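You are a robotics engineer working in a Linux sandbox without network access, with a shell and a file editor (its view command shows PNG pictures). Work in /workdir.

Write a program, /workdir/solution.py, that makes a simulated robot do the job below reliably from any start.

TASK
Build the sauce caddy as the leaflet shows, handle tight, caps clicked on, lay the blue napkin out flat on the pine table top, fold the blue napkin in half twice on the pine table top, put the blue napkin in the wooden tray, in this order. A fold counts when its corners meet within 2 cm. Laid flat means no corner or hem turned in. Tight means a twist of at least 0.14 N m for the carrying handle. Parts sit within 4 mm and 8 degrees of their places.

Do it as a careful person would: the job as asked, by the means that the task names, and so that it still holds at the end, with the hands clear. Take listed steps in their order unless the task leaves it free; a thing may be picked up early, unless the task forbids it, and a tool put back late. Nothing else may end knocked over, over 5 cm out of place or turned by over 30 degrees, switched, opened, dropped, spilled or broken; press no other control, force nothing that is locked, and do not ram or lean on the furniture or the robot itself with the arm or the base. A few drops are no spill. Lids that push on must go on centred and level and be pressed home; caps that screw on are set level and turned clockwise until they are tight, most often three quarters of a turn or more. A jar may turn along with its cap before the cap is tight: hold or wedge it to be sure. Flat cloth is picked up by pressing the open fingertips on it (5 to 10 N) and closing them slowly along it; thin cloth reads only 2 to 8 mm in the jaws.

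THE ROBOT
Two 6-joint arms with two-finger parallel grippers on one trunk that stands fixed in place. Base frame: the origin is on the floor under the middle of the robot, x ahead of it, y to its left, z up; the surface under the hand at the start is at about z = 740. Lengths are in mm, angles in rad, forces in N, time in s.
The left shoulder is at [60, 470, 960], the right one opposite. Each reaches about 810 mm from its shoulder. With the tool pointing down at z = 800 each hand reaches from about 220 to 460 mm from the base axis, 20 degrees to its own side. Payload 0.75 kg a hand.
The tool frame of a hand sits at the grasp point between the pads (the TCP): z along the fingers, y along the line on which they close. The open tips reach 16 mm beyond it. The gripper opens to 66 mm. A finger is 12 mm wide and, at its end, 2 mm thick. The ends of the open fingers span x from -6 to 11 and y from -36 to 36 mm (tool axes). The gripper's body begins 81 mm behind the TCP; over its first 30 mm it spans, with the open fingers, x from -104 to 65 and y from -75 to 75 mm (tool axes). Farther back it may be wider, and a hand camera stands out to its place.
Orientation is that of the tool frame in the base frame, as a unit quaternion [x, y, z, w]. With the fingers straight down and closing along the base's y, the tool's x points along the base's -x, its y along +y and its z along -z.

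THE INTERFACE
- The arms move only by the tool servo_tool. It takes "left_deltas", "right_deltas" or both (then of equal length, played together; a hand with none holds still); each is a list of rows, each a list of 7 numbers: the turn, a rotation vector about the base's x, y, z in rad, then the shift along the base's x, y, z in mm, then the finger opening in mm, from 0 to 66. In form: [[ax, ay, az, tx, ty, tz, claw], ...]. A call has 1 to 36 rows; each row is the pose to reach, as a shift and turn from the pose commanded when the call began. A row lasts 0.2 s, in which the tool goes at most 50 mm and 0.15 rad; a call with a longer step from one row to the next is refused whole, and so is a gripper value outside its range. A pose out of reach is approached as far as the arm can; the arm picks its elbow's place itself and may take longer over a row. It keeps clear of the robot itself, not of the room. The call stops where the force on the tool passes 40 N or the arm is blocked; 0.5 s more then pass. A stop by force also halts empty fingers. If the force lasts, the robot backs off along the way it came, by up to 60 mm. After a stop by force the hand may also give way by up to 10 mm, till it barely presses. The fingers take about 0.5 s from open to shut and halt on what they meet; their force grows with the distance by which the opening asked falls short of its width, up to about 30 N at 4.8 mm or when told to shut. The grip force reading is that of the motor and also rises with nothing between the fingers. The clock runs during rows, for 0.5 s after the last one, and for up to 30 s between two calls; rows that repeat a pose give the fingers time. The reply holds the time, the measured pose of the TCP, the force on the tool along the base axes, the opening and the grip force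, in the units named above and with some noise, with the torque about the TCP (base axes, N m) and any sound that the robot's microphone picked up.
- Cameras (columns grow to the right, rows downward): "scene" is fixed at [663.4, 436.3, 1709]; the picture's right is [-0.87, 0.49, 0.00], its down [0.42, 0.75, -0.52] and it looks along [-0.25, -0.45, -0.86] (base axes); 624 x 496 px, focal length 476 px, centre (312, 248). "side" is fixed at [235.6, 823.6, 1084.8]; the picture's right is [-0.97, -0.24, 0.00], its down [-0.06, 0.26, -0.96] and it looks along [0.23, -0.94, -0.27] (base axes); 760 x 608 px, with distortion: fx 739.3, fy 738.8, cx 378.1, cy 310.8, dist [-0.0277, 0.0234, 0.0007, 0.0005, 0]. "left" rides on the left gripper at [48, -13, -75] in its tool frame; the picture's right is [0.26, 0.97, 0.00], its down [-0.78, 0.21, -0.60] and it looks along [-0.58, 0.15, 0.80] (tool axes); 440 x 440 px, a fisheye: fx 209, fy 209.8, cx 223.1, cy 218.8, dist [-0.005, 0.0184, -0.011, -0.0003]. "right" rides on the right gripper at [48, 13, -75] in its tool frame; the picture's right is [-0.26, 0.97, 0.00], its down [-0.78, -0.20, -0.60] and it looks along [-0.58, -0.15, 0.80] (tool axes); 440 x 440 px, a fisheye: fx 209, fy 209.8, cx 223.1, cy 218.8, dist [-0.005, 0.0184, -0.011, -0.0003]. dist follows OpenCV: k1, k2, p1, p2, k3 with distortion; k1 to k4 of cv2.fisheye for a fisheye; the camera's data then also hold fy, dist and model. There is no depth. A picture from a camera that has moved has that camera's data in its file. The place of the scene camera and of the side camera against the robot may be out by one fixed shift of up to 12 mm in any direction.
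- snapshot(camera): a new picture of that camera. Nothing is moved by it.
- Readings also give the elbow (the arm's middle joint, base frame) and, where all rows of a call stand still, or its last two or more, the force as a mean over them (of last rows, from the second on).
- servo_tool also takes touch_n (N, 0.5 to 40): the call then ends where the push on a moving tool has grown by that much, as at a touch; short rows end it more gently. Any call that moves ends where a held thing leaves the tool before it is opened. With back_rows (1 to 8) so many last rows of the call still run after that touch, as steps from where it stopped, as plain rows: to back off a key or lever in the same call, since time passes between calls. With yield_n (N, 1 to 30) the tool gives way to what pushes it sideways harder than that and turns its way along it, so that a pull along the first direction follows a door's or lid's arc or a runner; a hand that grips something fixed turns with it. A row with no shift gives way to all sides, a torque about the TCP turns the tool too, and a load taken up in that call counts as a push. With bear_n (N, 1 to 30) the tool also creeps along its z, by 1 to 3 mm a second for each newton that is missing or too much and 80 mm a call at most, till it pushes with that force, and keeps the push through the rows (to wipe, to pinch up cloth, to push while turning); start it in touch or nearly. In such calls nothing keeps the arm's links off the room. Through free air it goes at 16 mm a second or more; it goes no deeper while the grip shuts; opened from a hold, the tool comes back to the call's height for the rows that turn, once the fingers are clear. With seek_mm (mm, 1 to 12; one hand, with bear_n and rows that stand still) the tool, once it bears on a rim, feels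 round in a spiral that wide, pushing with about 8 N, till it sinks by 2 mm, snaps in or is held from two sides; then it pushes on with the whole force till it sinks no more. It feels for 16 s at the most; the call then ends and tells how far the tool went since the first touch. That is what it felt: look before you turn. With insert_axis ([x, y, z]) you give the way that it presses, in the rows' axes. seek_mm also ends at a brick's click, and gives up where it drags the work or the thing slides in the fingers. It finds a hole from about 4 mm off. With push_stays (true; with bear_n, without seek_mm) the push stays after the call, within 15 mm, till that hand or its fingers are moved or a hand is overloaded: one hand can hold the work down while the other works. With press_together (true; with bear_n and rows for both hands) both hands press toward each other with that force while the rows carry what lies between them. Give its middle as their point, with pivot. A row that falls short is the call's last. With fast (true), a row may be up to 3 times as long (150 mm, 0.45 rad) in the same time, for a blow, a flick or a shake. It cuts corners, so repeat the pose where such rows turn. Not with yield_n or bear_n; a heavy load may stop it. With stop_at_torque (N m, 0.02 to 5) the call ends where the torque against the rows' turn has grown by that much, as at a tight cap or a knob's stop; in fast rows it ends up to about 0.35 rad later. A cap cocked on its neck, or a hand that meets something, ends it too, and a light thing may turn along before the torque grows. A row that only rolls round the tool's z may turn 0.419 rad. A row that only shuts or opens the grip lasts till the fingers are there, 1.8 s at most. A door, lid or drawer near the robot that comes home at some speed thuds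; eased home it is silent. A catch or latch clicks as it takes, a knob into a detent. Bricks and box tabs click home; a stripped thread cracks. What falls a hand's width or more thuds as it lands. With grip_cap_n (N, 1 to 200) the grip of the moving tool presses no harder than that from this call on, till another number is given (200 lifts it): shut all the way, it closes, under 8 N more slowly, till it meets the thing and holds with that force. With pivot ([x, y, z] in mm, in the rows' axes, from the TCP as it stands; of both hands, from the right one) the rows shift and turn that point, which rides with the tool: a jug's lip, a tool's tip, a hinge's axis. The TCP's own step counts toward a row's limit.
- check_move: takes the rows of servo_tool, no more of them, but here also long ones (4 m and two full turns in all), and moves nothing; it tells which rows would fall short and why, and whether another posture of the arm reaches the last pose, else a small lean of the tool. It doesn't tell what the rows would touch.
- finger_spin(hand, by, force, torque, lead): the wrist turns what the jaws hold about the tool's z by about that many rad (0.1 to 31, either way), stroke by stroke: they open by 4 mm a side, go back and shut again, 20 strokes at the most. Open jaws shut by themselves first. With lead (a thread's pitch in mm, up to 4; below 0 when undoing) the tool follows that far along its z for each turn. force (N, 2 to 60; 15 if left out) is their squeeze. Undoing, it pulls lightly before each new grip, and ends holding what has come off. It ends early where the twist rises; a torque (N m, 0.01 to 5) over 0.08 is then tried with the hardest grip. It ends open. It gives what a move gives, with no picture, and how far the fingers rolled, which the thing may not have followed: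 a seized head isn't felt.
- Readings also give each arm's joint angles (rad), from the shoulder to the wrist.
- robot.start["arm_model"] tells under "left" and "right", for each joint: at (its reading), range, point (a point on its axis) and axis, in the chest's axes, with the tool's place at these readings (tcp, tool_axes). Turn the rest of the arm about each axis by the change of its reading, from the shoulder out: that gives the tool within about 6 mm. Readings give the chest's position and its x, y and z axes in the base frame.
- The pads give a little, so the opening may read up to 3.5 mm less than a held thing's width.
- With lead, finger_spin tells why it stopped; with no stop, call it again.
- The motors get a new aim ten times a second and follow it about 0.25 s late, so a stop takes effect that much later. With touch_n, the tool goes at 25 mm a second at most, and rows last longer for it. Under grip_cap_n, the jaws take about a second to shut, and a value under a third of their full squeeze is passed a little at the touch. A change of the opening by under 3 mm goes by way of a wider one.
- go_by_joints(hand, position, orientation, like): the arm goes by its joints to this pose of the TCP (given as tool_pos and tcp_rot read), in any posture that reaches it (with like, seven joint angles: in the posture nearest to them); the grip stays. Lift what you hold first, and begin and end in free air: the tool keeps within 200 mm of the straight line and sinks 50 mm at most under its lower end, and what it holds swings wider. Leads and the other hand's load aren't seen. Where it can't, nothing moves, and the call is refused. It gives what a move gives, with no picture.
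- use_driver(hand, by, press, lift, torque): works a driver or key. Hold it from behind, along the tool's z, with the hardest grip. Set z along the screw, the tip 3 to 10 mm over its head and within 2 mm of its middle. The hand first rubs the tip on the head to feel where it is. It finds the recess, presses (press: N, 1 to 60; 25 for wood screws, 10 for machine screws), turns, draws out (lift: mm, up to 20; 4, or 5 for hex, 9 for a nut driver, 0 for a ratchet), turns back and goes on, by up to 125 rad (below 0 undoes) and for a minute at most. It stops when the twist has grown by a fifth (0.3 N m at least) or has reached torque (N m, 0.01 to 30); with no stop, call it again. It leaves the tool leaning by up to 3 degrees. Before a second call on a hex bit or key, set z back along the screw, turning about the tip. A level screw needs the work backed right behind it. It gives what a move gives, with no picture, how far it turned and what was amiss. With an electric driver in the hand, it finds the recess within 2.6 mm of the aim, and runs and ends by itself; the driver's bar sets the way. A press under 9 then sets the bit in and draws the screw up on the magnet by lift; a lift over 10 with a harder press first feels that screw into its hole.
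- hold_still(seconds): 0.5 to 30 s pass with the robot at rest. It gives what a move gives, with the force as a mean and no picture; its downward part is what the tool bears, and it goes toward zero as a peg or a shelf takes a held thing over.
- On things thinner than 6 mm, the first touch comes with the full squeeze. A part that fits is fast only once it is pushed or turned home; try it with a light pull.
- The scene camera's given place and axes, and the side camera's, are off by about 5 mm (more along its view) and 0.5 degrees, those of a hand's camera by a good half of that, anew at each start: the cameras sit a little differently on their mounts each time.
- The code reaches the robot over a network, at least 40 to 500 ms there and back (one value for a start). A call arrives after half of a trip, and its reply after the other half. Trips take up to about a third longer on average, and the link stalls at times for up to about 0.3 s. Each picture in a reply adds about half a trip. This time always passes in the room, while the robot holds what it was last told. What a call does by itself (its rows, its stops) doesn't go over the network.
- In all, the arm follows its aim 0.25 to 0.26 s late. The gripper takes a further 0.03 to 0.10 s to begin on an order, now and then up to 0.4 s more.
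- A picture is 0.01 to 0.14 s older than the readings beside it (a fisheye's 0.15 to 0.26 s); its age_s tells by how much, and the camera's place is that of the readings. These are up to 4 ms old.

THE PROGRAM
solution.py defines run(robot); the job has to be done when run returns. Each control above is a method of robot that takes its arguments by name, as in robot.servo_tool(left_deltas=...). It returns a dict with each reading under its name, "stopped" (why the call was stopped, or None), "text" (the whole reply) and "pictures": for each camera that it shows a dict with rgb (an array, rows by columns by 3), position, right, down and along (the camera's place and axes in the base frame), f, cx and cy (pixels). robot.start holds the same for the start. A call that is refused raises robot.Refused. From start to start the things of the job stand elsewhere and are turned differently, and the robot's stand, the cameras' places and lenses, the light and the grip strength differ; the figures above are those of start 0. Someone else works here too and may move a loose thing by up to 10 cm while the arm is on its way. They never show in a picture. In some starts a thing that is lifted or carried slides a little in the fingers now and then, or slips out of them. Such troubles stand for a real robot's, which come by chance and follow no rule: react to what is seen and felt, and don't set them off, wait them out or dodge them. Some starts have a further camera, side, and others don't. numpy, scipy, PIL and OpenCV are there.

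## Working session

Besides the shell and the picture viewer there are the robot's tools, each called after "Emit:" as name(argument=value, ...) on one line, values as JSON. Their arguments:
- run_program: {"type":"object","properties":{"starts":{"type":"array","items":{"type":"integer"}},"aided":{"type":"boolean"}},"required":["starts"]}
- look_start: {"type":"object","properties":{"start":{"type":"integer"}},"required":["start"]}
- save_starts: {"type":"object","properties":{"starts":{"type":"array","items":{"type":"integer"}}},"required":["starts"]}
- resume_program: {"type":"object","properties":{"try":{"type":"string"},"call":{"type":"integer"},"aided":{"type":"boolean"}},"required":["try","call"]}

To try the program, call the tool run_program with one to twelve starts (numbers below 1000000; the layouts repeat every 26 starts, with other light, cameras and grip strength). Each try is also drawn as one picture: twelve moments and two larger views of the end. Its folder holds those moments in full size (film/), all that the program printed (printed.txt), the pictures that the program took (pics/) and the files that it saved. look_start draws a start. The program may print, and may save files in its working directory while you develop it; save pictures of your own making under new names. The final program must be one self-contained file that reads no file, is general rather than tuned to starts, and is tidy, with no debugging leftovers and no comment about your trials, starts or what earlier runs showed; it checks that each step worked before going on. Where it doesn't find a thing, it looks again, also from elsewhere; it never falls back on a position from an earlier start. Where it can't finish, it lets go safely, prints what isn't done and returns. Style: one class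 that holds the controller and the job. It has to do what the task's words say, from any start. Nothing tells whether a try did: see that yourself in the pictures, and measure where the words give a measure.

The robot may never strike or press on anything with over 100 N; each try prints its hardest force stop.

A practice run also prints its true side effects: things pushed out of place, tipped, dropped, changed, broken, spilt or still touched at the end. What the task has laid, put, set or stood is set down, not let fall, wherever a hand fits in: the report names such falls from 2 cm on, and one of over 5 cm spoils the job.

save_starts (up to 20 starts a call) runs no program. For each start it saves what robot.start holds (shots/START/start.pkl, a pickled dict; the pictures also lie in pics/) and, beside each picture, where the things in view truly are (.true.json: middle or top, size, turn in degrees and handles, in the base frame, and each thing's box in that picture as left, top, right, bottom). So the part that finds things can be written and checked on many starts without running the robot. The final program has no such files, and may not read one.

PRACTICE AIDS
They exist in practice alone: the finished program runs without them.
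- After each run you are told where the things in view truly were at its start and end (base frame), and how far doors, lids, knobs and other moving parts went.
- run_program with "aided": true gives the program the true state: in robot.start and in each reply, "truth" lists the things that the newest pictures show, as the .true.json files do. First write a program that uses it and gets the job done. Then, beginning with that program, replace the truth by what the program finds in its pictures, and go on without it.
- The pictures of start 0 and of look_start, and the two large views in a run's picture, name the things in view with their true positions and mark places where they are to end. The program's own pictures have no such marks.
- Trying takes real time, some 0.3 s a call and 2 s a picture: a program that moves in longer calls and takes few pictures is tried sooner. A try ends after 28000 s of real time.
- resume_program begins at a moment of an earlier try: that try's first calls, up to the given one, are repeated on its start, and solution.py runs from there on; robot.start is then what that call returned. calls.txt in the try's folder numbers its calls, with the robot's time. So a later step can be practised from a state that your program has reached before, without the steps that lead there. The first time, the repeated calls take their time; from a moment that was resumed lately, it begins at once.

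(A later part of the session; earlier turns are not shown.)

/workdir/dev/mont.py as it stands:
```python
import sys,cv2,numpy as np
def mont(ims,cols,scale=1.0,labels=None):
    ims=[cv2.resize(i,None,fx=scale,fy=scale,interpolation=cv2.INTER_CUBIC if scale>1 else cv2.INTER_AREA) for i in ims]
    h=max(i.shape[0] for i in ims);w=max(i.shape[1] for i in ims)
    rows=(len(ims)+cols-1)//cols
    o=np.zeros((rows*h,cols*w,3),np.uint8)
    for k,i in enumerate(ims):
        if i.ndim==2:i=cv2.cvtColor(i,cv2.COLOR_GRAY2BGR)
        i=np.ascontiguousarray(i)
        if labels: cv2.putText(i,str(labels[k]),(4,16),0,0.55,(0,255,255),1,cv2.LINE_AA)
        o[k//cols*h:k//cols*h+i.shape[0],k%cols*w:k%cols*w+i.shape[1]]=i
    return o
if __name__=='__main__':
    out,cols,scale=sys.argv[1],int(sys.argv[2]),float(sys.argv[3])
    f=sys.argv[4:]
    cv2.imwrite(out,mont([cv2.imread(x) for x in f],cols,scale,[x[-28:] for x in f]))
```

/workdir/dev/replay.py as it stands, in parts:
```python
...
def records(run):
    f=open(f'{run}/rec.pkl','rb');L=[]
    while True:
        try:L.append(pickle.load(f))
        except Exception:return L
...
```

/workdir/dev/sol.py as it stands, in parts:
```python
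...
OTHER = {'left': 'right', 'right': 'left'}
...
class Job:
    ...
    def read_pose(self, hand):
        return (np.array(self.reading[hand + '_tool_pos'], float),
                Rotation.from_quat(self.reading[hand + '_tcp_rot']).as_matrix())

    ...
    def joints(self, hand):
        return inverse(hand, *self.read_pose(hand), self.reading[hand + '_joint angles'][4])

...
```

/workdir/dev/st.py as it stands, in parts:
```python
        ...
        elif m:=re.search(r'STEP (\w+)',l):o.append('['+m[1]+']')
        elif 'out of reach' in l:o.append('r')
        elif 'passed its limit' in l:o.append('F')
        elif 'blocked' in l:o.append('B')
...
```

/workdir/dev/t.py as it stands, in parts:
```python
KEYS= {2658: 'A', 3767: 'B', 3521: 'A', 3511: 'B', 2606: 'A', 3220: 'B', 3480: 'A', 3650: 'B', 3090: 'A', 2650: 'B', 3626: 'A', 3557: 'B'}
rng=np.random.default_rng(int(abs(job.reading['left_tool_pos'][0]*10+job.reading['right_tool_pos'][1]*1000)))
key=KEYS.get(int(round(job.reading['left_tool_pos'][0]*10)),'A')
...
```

View /workdir/v/a.png

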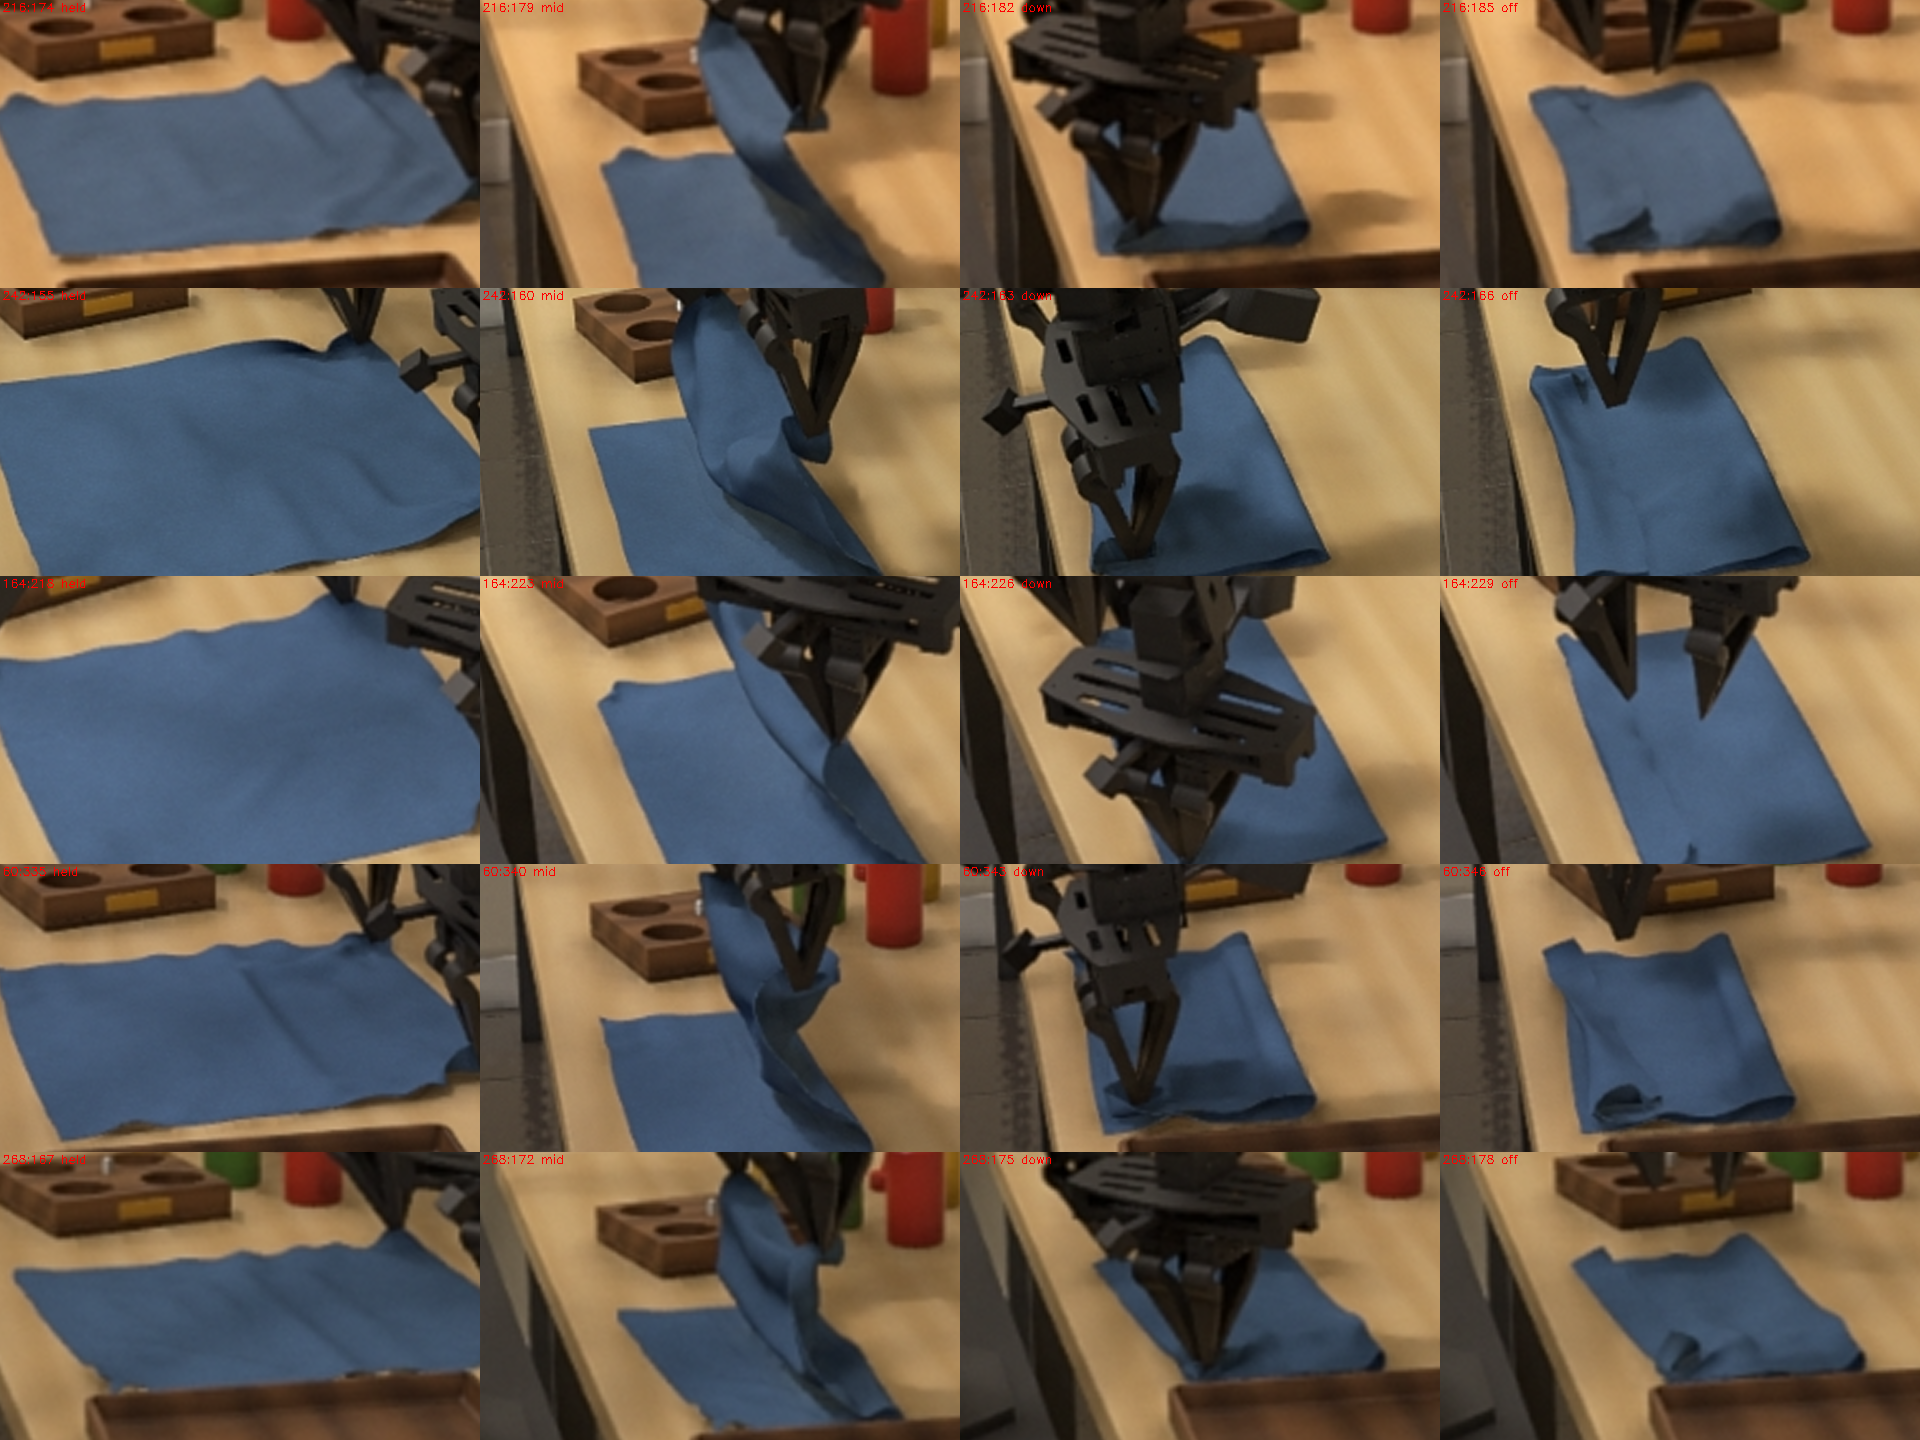

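```bash
cd /workdir/dev; cat > q.py <<'E'
from replay import *
import re,collections
C=collections.Counter()
for d in sorted(glob.glob('/workdir/runs/058_start*')):
    L=records(d);last=-99
    for i,(name,k,r) in enumerate(L):
        t=[l for l in r.get('text','').split('\n') if 'out of reach' in l or 'its limit' in l or 'blocked' in l]
        if t and i>last+25:
            last=i;h='left' if 'left' in t[0] else 'right';R=Rotation.from_quat(r[h+'_tcp_rot']).as_matrix()
            print(d[-3:],i,h,re.sub(r'.*arm can: |\(1 is at the shoulder\)|; the commanded.*','',t[0])[:90],np.round(np.delete(r[h+'_joint angles'],2),1),np.round(r[h+'_tool_pos']),R[:,2].round(1),'other',np.round(r[OTHER[h]+'_tool_pos']))
E
python3 q.py | sed 's/  */ /g'; for s in 34 190 86; do grep -B2 FLAW ../runs/058_start$s/log.txt | grep -v "area\|^--" | sed 's/.*NAP view//; s/.*FLAW/FLAW/; s/, /,/g' | paste - - | sed -n 4,9p | cut -c1-170; done; ./lg 58 112 225 270 | grep -v "settle\|LANDED\|FORCE" | tail -12
```

```text
112 156 right row 4 (row 4: the arm would meet the robot's body; short by 4.0 mm and 0.0 rad) [ 1.2 0.6 1.7 -0.1 0.8 -0.6] [251. -69. 767.] [ 0.1 -0. -1. ] other [444. 56. 802.]
112 226 right row 2 (row 2: joint 2 at its end ; short by 4.0 mm and 0.0 rad) [ 1.3 1.2 0.5 -0.2 1.4 0.9] [278. 94. 763.] [ 0.2 -0. -1. ] other [530. 68. 769.]
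138 172 left stopped in row 5 (left hand): the arm was blocked [ 1. 0.8 1.2 0. 0.9 -0.4] [384. -2. 816.] [ 0.1 -0.2 -1. ] other [ 401. -115. 1060.]
138 270 left stopped in row 2 (left hand): the force on the tool passed its limit at 40 N (the readings [ 0.6 1.1 0.8 0.2 1.2 -0.7] [547. 120. 756.] [-0. -0.2 -1. ] other [ 548. -162. 754.]
138 374 right stopped in row 22 (right hand): the force on the tool passed its limit at 40 N (the readin [0.5 0.9 1.2 0.2 1. 1.4] [ 504. -168. 753.] [-0. 0.1 -1. ] other [521. 122. 758.]
164 118 right stopped in row 21 (right hand): the force on the tool passed its limit at 40 N (the readin [ 0.5 0.9 1.2 0.2 1. -0.4] [ 520. -177. 753.] [-0. 0.1 -1. ] other [525. 133. 757.]
164 164 right row 2 (row 2: joint 2 at its end ; short by 4.0 mm and 0.017 rad) [ 1.3 1.2 0.5 -0.2 1.3 0.5] [282. 102. 763.] [ 0.2 0. -1. ] other [534. 97. 768.]
164 487 left row 5 (row 5: the arm can't take that pose from this posture; short by 11.0 mm and 0.017 r [ 1. 0.5 1.9 -0.2 0. 0.2] [339. 28. 820.] [ 0.3 -0.5 -0.8] other [326. -56. 817.]
216 220 left row 10 (row 10: the arm would meet the robot's body; short by 7.0 mm and 0.0 rad) [ 1.2 0.6 2. -2.1 0.2 2.3] [278. 24. 781.] [ 0.4 -0.5 -0.8] other [279. -67. 774.]
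216 246 right row 3 (row 3: the arm would meet the robot's body; short by 3.0 mm and 0.0 rad) [ 1.2 1. 0.9 -0.1 1.4 0.1] [252. 26. 766.] [ 0.1 -0.2 -1. ] other [ 288. 599. 1066.]
216 272 right row 1 (row 1: the arm would meet the robot's body; short by 2.0 mm and 0.0 rad) [ 1.3 1. 0.9 -0.2 1.4 0.1] [248. 32. 772.] [ 0.1 -0.2 -1. ] other [ 288. 599. 1067.]
242 206 left row 6 (row 6: joint 4, 6 at its end ; short by 7.0 mm and 0.017 rad) [ 1.1 0.4 2.1 3. 0. -3. ] [299. 35. 846.] [ 0.3 -0.6 -0.7] other [289. -44. 852.]
242 367 left row 7 (row 7: the arm can't take that pose from this posture; short by 5.0 mm and 0.017 ra [ 0.8 0.4 1.9 0.4 0. -0.4] [421. 64. 869.] [ 0.5 -0.5 -0.7] other [ 432. -100. 867.]
268 213 left row 9 (row 9: the arm would meet the robot's body; short by 3.0 mm and 0.0 rad) [ 1.2 0.6 2. -2.1 0.3 2.4] [279. 28. 778.] [ 0.4 -0.5 -0.8] other [278. -77. 773.]
294 124 right stopped in row 21 (right hand): the force on the tool passed its limit at 40 N (the readin [ 0.5 0.8 1.4 0.4 0.9 -1.1] [ 500. -168. 753.] [-0. 0.3 -0.9] other [505. 126. 758.]
t34 344 left stopped in row 21 (left hand): the force on the tool passed its limit at 40 N (the reading [ 0.6 1. 1. 0.2 1.1 -0.6] [509. 110. 756.] [-0. -0.2 -1. ] other [ 515. -150. 755.]
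t34 370 left row 1 (row 1: the arm would meet the robot's body; short by 1.0 mm and 0.0 rad) [ 1.1 0.5 2. 0.3 0.4 -1. ] [242. 82. 773.] [ 0. -0.3 -1. ] other [ 283. -186. 775.]
t34 396 left row 1 (row 1: the arm would meet the robot's body; short by 2.0 mm and 0.0 rad) [ 1.1 0.5 2. 0.2 0.4 -0.9] [237. 79. 775.] [ 0.1 -0.3 -1. ] other [ 284. -185. 779.]
rt8 57 right row 4 (row 4: the arm is stretched; short by 6.0 mm and 0.0 rad) [ 0.8 1.1 0.3 -0.1 1.7 -0. ] [484. -55. 876.] [ 0. -0. -1.] other [ 290. 596. 1067.]
rt8 497 left row 4 (row 4: the arm would meet the other arm; short by 27.0 mm and 0.0 rad) [ 0.7 1. 1.1 0.4 0.4 -0.6] [556. 24. 756.] [ 0.4 -0.5 -0.8] other [564. -42. 760.]
 [[556,-152,750],[274,-152,741],[269,136,741],[550,125,755]] open 97 755.0 []	FLAW 21.697675744253196 [288. 293. 287. 281.]
 [[547,-180,745],[274,-163,741],[265,121,748],[544,97,756]] open 97 756.0 []	FLAW 18.53696104327046 [288. 288. 291. 283.]
 [[553,123,744],[540,-155,741],[261,-160,741],[269,116,754]] open 98 754.0 []	FLAW 19.71810620340407 [283. 291. 289. 285.]
 [[569,116,742],[559,-148,741],[278,-161,742],[302,117,758]] open 97 758.0 []	FLAW 20.718294081416378 [283. 284. 294. 287.]
 [[560,-176,741],[283,-171,741],[266,111,743],[549,99,758]] open 97 758.0 []	FLAW 20.57481200472167 [290. 288. 290. 287.]
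 [[541,134,741],[541,-133,741],[276,-174,757],[260,106,754]] open 98 757.0 []	FLAW 19.94460807261749 [285. 287. 290. 289.]
 [[276,-196,754],[535,-151,758],[540,118,741],[262,86,741]] open 95 758.0 []	FLAW 18.10971330452952 [283. 282. 286. 279.]
 [[553,-176,749],[533,87,758],[265,125,741],[268,-160,741]] open 96 758.0 []	FLAW 17.140432284328735 [278. 284. 291. 288.]
 [[279,-162,753],[539,-117,758],[545,151,741],[269,114,741]] open 95 758.0 []	FLAW 18.853413545776437 [284. 280. 282. 290.]
 [[546,-190,752],[535,71,758],[263,112,743],[271,-163,742]] open 96 758.0 []	FLAW 18.223675067053932 [283. 287. 289. 284.]
 [[551,131,750],[277,121,758],[265,-154,741],[538,-148,741]] open 97 758.0 []	FLAW 14.726952994526652 [279. 289. 289. 284.]
 [[263,122,752],[266,-156,758],[545,-173,741],[540,98,741]] open 97 758.0 []	FLAW 16.601588674820135 [283. 283. 291. 281.]
 [[542,-213,748],[370,6,742],[531,176,741],[408,1,741]] open 45 764.0 [('31',38)]	FLAW 274.38441703277994 [422. 233.  15. 319.]
 [[265,-166,742],[276,122,746],[545,120,752],[493,-149,741]] open 88 761.0 []	FLAW 37.81076866391061 [278. 279. 291. 251.]
 [[267,103,751],[552,104,746],[555,-164,752],[305,-129,741]] open 94 755.0 []	FLAW 36.22837482206057 [272. 285. 292. 289.]
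 [[274,145,744],[554,114,749],[546,-161,749],[257,-140,741]] open 97 752.0 []	FLAW 17.24462819615328 [287. 284. 290. 286.]
 [[554,133,744],[531,-129,741],[269,-164,748],[272,119,741]] open 97 750.0 []	FLAW 19.497729655033385 [284. 290. 287. 288.]
 [[259,118,743],[523,80,741],[550,-182,747],[275,-160,741]] open 96 752.0 []	FLAW 21.399996672815348 [285. 289. 287. 282.]
 File "solution.py", line 2229, in run
 try: exec(open('/workdir/dev/cx.py').read()+BODY,{**globals(),'job':job})
 ~~~~^^^^^^^^^^^^^^^^^^^^^^^^^^^^^^^^^^^^^^^^^^^^^^^^^^^^^^^^^^^^^^^^
 File "<string>", line 41, in <module>
 File "<string>", line 21, in cycle
 File "solution.py", line 2026, in lay_flat
 outline = self.view_napkin()
 File "<string>", line 31, in v
 File "solution.py", line 1820, in view_napkin
 raise RuntimeError('the napkin is not to be found')
RuntimeError: the napkin is not to be found
```

```bash
cd /workdir; ls; ls src; wc -l src/*; ls dev | head -150; ls runs | tail -20
```

```text
dev
pics
runs
shots
solution.py
src
start0
v
10_geometry.py
20_vision.py
25_cloth.py
30_room.py
50_motion.py
60_seeing.py
70_planning.py
80_caddy.py
85_napkin.py
99_run.py
   192 src/10_geometry.py
   391 src/20_vision.py
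   144 src/25_cloth.py
    76 src/30_room.py
   152 src/50_motion.py
   287 src/60_seeing.py
   144 src/70_planning.py
   361 src/80_caddy.py
   459 src/85_napkin.py
     3 src/99_run.py
  2209 total
__pycache__
a.py
base0.py
base1.py
bc.py
body
build.py
cal1.pkl
cal1.py
cal2.py
cal3.py
cal4.py
cal5.py
cal6.py
cl
cx.py
e.py
e1.py
ed.py
fc.py
fl
fr.py
fr2.py
fv.py
hooks.py
hv.py
hw.py
keep15.pkl
keys.py
lay.py
lg
m1.py
m2.py
m3.py
m4.py
mont.py
mp.py
nl
o1.txt
o2.txt
plan0.py
pm
pq.py
pv.py
q.py
replay.py
s1.py
s2.py
sm.py
smoke.py
sol.py
sp.py
sq.py
src_bak1
src_bak2
src_bak3
src_bak4
src_bak5
st.py
t.py
tm
tr.py
traced.txt
v.py
vis0.py
vis1.py
vis2.py
world.py
wrap.py
x1.py
x2.py
056_start242
056_start268
056_start294
056_start34
056_start60
056_start8
056_start86
057_start216
058_start112
058_start138
058_start164
058_start190
058_start216
058_start242
058_start268
058_start294
058_start34
058_start60
058_start8
058_start86
```

```bash
cd /workdir; cat src/25_cloth.py; cat dev/v.py; cat dev/x2.py; cat dev/t.py | tail -40; cat dev/build.py
```

```text
# ---------------------------------------------------------------- the napkin's shape

def cloth_at(views, points):
    """Which points look like cloth in all the views that can tell."""
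    cloth = bare = 0
    for view in views:
        pixels = project(view, points)
        weight = sample(view.real, pixels) * view.focal[0] / norm(points - view.pos)
        cloth += weight * sample(view.maps['cloth'], pixels)
        bare += weight * sample(view.maps['bare'], pixels)
    return cloth > len(views) * bare + .1


def cloth_outline(views, centre, half_x, half_y, step):
    """The largest patch of cloth on a level, as points 1 mm apart that run anticlockwise."""
    points = grid(centre, half_x, half_y, step).reshape(-1, int(2 * half_x / step) + 1, 3)
    mask = cv2.morphologyEx(cloth_at(views, points).astype(np.uint8), cv2.MORPH_OPEN, np.ones((3, 3)))
    contours, _ = cv2.findContours(mask, cv2.RETR_EXTERNAL, cv2.CHAIN_APPROX_NONE)
    contour = max(contours, key=cv2.contourArea, default=None)
    if contour is None or cv2.contourArea(contour) * step ** 2 < 600:
        return None
    edge = gaussian_filter1d(points[contour[::-1, 0, 1], contour[::-1, 0, 0]], 1, axis=0, mode='wrap')
    run = np.cumsum(norm(edge - np.roll(edge, 1, 0)))
    return np.transpose([np.interp(np.arange(run[-1]), run, axis, period=run[-1]) for axis in edge.T])


def area(outline):
    return np.cross(outline, np.roll(outline, -1, 0))[:, 2].sum() / 2


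def edge_line(run):
    """A point on the straight line through a run of points, and its direction along the run."""
    dx, dy, x, y = cv2.fitLine(run[:, :2].astype(np.float32), cv2.DIST_HUBER, 0, .01, .01).ravel()
    direction = np.array([dx, dy, 0.])
    return np.array([x, y, run[0, 2]]), direction * np.sign((run[-1] - run[0]) @ direction)


def crossing(line, other):
    return line[0] + line[1] * (np.cross(other[0] - line[0], other[1])[2]
                                / (np.cross(line[1], other[1])[2] + 1e-9))


def corners_of(outline):
    """The outline's salient corners, anticlockwise."""
    ahead, behind = np.roll(outline, -24, 0) - outline, np.roll(outline, 24, 0) - outline
    angles = (bearing(behind.T) - bearing(ahead.T)) % (2 * np.pi)
    corners = []
    for index in np.flatnonzero((angles < 2.6) & (angles == minimum_filter1d(angles, 41, mode='wrap'))):
        first, second = [edge_line(outline[(index + sign * np.arange(8, 45)) % len(outline)])
                         for sign in (1, -1)]
        pos = crossing(first, second)
        blunt = norm(outline[index] - pos)
        angle = (bearing(second[1]) - bearing(first[1])) % (2 * np.pi)
        corners.append(Record(index=index, pos=pos if blunt < 7 else outline[index], angle=angle,
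                              inward=rot_z(angle / 2) @ first[1], blunt=blunt))
    return corners


def quadrangle(outline):
    """Where the four straight sides that fit an outline meet, anticlockwise."""
    box = cv2.boxPoints(cv2.minAreaRect(outline[:, :2].astype(np.float32)))
    ends = sorted(norm(outline[:, :2] - corner).argmin() for corner in box)
    sides = [edge_line(outline[np.linspace(a, b, 60)[6:-6].astype(int) % len(outline)])
             for a, b in zip(ends, [*ends[1:], ends[0] + len(outline)])]
    return np.array([crossing(sides[k - 1], sides[k]) for k in range(4)])


def corner_of(corners, hem, flank):
    """The corner between the sides that face these two ways; its frame's x points out over the hem."""
    facings = unit(np.cross(np.roll(corners, -1, 0) - corners, UP))
    k = (facings @ hem).argmax()
    side = int(np.cross(hem, flank)[2])
    return Record(name='corner', kind='corner', colour='cloth', side=side,
                  pos=corners[(k + (side > 0)) % 4], rot=rot_z(bearing(facings[k])))


def inside(corner, from_hem, from_flank):
    return at_height(corner.pos - corner.rot @ (from_hem, corner.side * from_flank, 0), TABLE)


def sides_of(corners):
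    return norm(np.roll(corners, -1, 0) - corners)


def flaw(outline, width, length):
    """By how much an outline misses a rectangle of this size: in a side, a diagonal or a corner."""
    corners = quadrangle(outline)
    diagonals = norm(corners[:2] - corners[2:])
    return max(*abs(np.sort(sides_of(corners)) - (width, width, length, length)),
               abs(diagonals[0] - diagonals[1]) / 2, *norm(outline[:, None] - corners).min(0))


def likely_hems(outline, crease):
    """Pairs of corners with a long, straight edge between them, the most like a hem first.

    Edges along the crease, the line by which the cloth was last held, count for less.
    """
    pairs = []
    for a, b in permutations(corners_of(outline), 2):
        length = norm(b.pos - a.pos)
        run = np.roll(outline, -a.index, 0)[:(b.index - a.index) % len(outline)]
        bulge = (run - a.pos) @ np.cross(unit(b.pos - a.pos), UP)
        score = min(length, 290) / 100 - max(length - 315, 0) / 15 - bulge.max() / 30 + bulge.min() / 80
        for corner in (a, b):
            score -= max(corner.angle - 1.6, .3 * (1.4 - corner.angle), 0) + min(corner.blunt, 10) / 30
        if crease is not None and max(abs(a.pos[0] - crease), abs(b.pos[0] - crease)) < 60:
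            score -= 2
        if length > 165 and score > 0:
            pairs.append(Record(score=score, ends=(a, b)))
    return sorted(pairs, key=lambda pair: -pair.score)


def nip_spot(tip, inward, across, depth, width):
    """Where and how to pin the cloth with one finger and sweep its tip up against it with the other."""
    return Record(tip=tip, inward=inward, depth=depth, pos=tip + inward * depth, across=across, width=width,
                  strict=4, anchor=across, dip=.03)


def corner_spot(corner, other=None):
    """The nip for a corner, at best nearly square to the hem that leads to another."""
    across = corner.inward
    if other is not None:
        normal = unit(np.cross(UP, other.pos - corner.pos))
        across = unit(across + normal * (normal @ across) * 1.4)
    return nip_spot(corner.pos, corner.inward, across, P['depth'], 30.)


def press_spot(pos):
    """Where to set the shut fingers on the cloth."""
    return Record(pos=pos, across=FAR, width=1., strict=0, anchor=np.zeros(3), dip=0.)


def fold_spot(corner, slant, from_hem, from_flank):
    """The nip for a corner that is to be folded over; it pins the cloth this far from hem and flank."""
    inward, across = [-corner.rot @ (np.cos(a), corner.side * np.sin(a), 0) for a in (np.pi / 4, slant)]
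    pin = inside(corner, from_hem, from_flank)
    spot = nip_spot(corner.pos, inward, across, 0., (pin - corner.pos) @ across + 7)
    spot.pos, spot.strict, spot.pin = pin - across * spot.width / 2, 7, (from_hem, from_flank)
    return spot


P = dict(depth=12., lip=34., force=lambda: 8, z=8., open=44.)

D,H=np.pi/4,np.pi/2
V=dict(A=dict(n1=dict(left=(D,15,15),right=(D,15,15)),n2=dict(left=(D,18,18),right=(D,20,20))),
       B=dict(n1=dict(left=(H,9,21),right=(H,9,21)),n2=dict(left=(D,18,18),right=(H,13,27))))
rng=np.random.default_rng(int(abs(job.reading['left_tool_pos'][0]*10+job.reading['right_tool_pos'][1]*1000)))
key=KEYS.get(int(round(job.reading['left_tool_pos'][0]*10)),'A')
def clear(job,t,to):
    for _ in range(3):
        c=job.grasp_costs('right',t,(t.pos,t.rot),22)
        if job.pick('right',t,TILTS[c.argmin()]):
            s=job.free_spots(t);job.set_down('right',s[norm(s-to).argmin()]);break
        if t.pos is None:job.locate(t)
def prep(job):
    job.survey();job.say('VAR',key)
    c=job.things['caddy'];d=rot_z(.245)@LEFT;R=pointing(.245-np.pi/2);p=at_height(c.pos-d*92,TABLE+36)
    job.park('right');job.arms['left'].gap=OPEN;job.travel('left',(p+UP*70,R));job.move('left',(p,R),speed=.4,rest=1);job.move('left',(p+d*105,R),speed=.3,rest=1)
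    job.move('left',(p+d*90,R),(p+d*90+UP*120,R));c.pos=np.array([366.,273,TABLE]);job.park('left')
    job.attempt(clear,job,job.things['handle'],(430,-620,TABLE))
    job.attempt(clear,job,min((t for t in job.things.values() if t.kind=='cap'),key=lambda t:abs(t.pos[1])),(560,-620,TABLE))
    job.heap=np.zeros((0,3));job.free_hands();job.say('BUILT')
    job.choose_bench=lambda:np.array([420.,-20,TABLE]);job.bench=job.choose_bench()
def cycle(job,tray):
    c=job.lay_flat()
    for step in (job.fold_across,job.fold_along):
        for _ in range(3):
            job.say('STEP',step.__name__);r=step(c);job.give_up_hold();c=quadrangle(job.view_napkin())
            if r:break
    if tray:
        job.say('STEP tray');job.draw_into_tray(c);job.give_up_hold();job.view_in_tray()
def limit(T):
    view=job.view_napkin
    def v():
        o=view()
        if job.reading['t']>T:raise KeyError('time')
        return o
    job.view_napkin=v
KEYS= {2658: 'A', 3767: 'B', 3521: 'A', 3511: 'B', 2606: 'A', 3220: 'B', 3480: 'A', 3650: 'B', 3090: 'A', 2650: 'B', 3626: 'A', 3557: 'B'}
rng=np.random.default_rng(int(abs(job.reading['left_tool_pos'][0]*10+job.reading['right_tool_pos'][1]*1000)))
key=KEYS.get(int(round(job.reading['left_tool_pos'][0]*10)),'A')
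def clear(job,t,to):
    for _ in range(3):
        c=job.grasp_costs('right',t,(t.pos,t.rot),22)
        if job.pick('right',t,TILTS[c.argmin()]):
            s=job.free_spots(t);job.set_down('right',s[norm(s-to).argmin()]);break
        if t.pos is None:job.locate(t)
def prep(job):
    job.survey();job.say('VAR',key)
    c=job.things['caddy'];d=rot_z(.245)@LEFT;R=pointing(.245-np.pi/2);p=at_height(c.pos-d*92,TABLE+36)
    job.park('right');job.arms['left'].gap=OPEN;job.travel('left',(p+UP*70,R));job.move('left',(p,R),speed=.4,rest=1);job.move('left',(p+d*105,R),speed=.3,rest=1)
    job.move('left',(p+d*90,R),(p+d*90+UP*120,R));c.pos=np.array([366.,273,TABLE]);job.park('left')
    job.attempt(clear,job,job.things['handle'],(430,-620,TABLE))
    job.attempt(clear,job,min((t for t in job.things.values() if t.kind=='cap'),key=lambda t:abs(t.pos[1])),(560,-620,TABLE))
    job.heap=np.zeros((0,3));job.free_hands();job.say('BUILT')
    job.choose_bench=lambda:np.array([420.,-20,TABLE]);job.bench=job.choose_bench()
def cycle(job,tray):
    c=job.lay_flat()
    for step in (job.fold_across,job.fold_along):
        for _ in range(3):
            job.say('STEP',step.__name__);r=step(c);job.give_up_hold();c=quadrangle(job.view_napkin())
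            if r:break
    if tray:
        job.say('STEP tray');job.draw_into_tray(c);job.give_up_hold();job.view_in_tray()
def limit(T):
    view=job.view_napkin
    def v():
        o=view()
        if job.reading['t']>T:raise KeyError('time')
        return o
    job.view_napkin=v
D,H=np.pi/4,np.pi/2
V=dict(A=dict(n1=dict(left=(D,15,15),right=(D,15,15)),n2=dict(left=(D,18,18),right=(D,20,20))),
       B=dict(n1=dict(left=(H,9,21),right=(H,9,21)),n2=dict(left=(D,18,18),right=(H,13,27))))
P.update(force=lambda:int(rng.choice([5,10])));limit(950)
prep(job)
for v in (key,'AB'[key=='A'],key):
    job.say('CYCLE',v);P.update(V[v]);cycle(job,False)
"""build.py final | build.py dev 'python statements using job'"""
import sys,glob
src=''.join(open(f).read() for f in sorted(glob.glob('/workdir/src/*.py')))
open('/workdir/dev/sol.py','w').write(src)
if len(sys.argv)>1:
    if sys.argv[1]=='dev':
        body=sys.argv[2] if len(sys.argv)>2 else 'job.run()'
        if body.endswith('.py'): body=open(body).read()
        src+='\n\nBODY='+repr(body)+'\n'+open('/workdir/dev/wrap.py').read()
    open('/workdir/solution.py','w').write(src)
compile(src,'x','exec')
```

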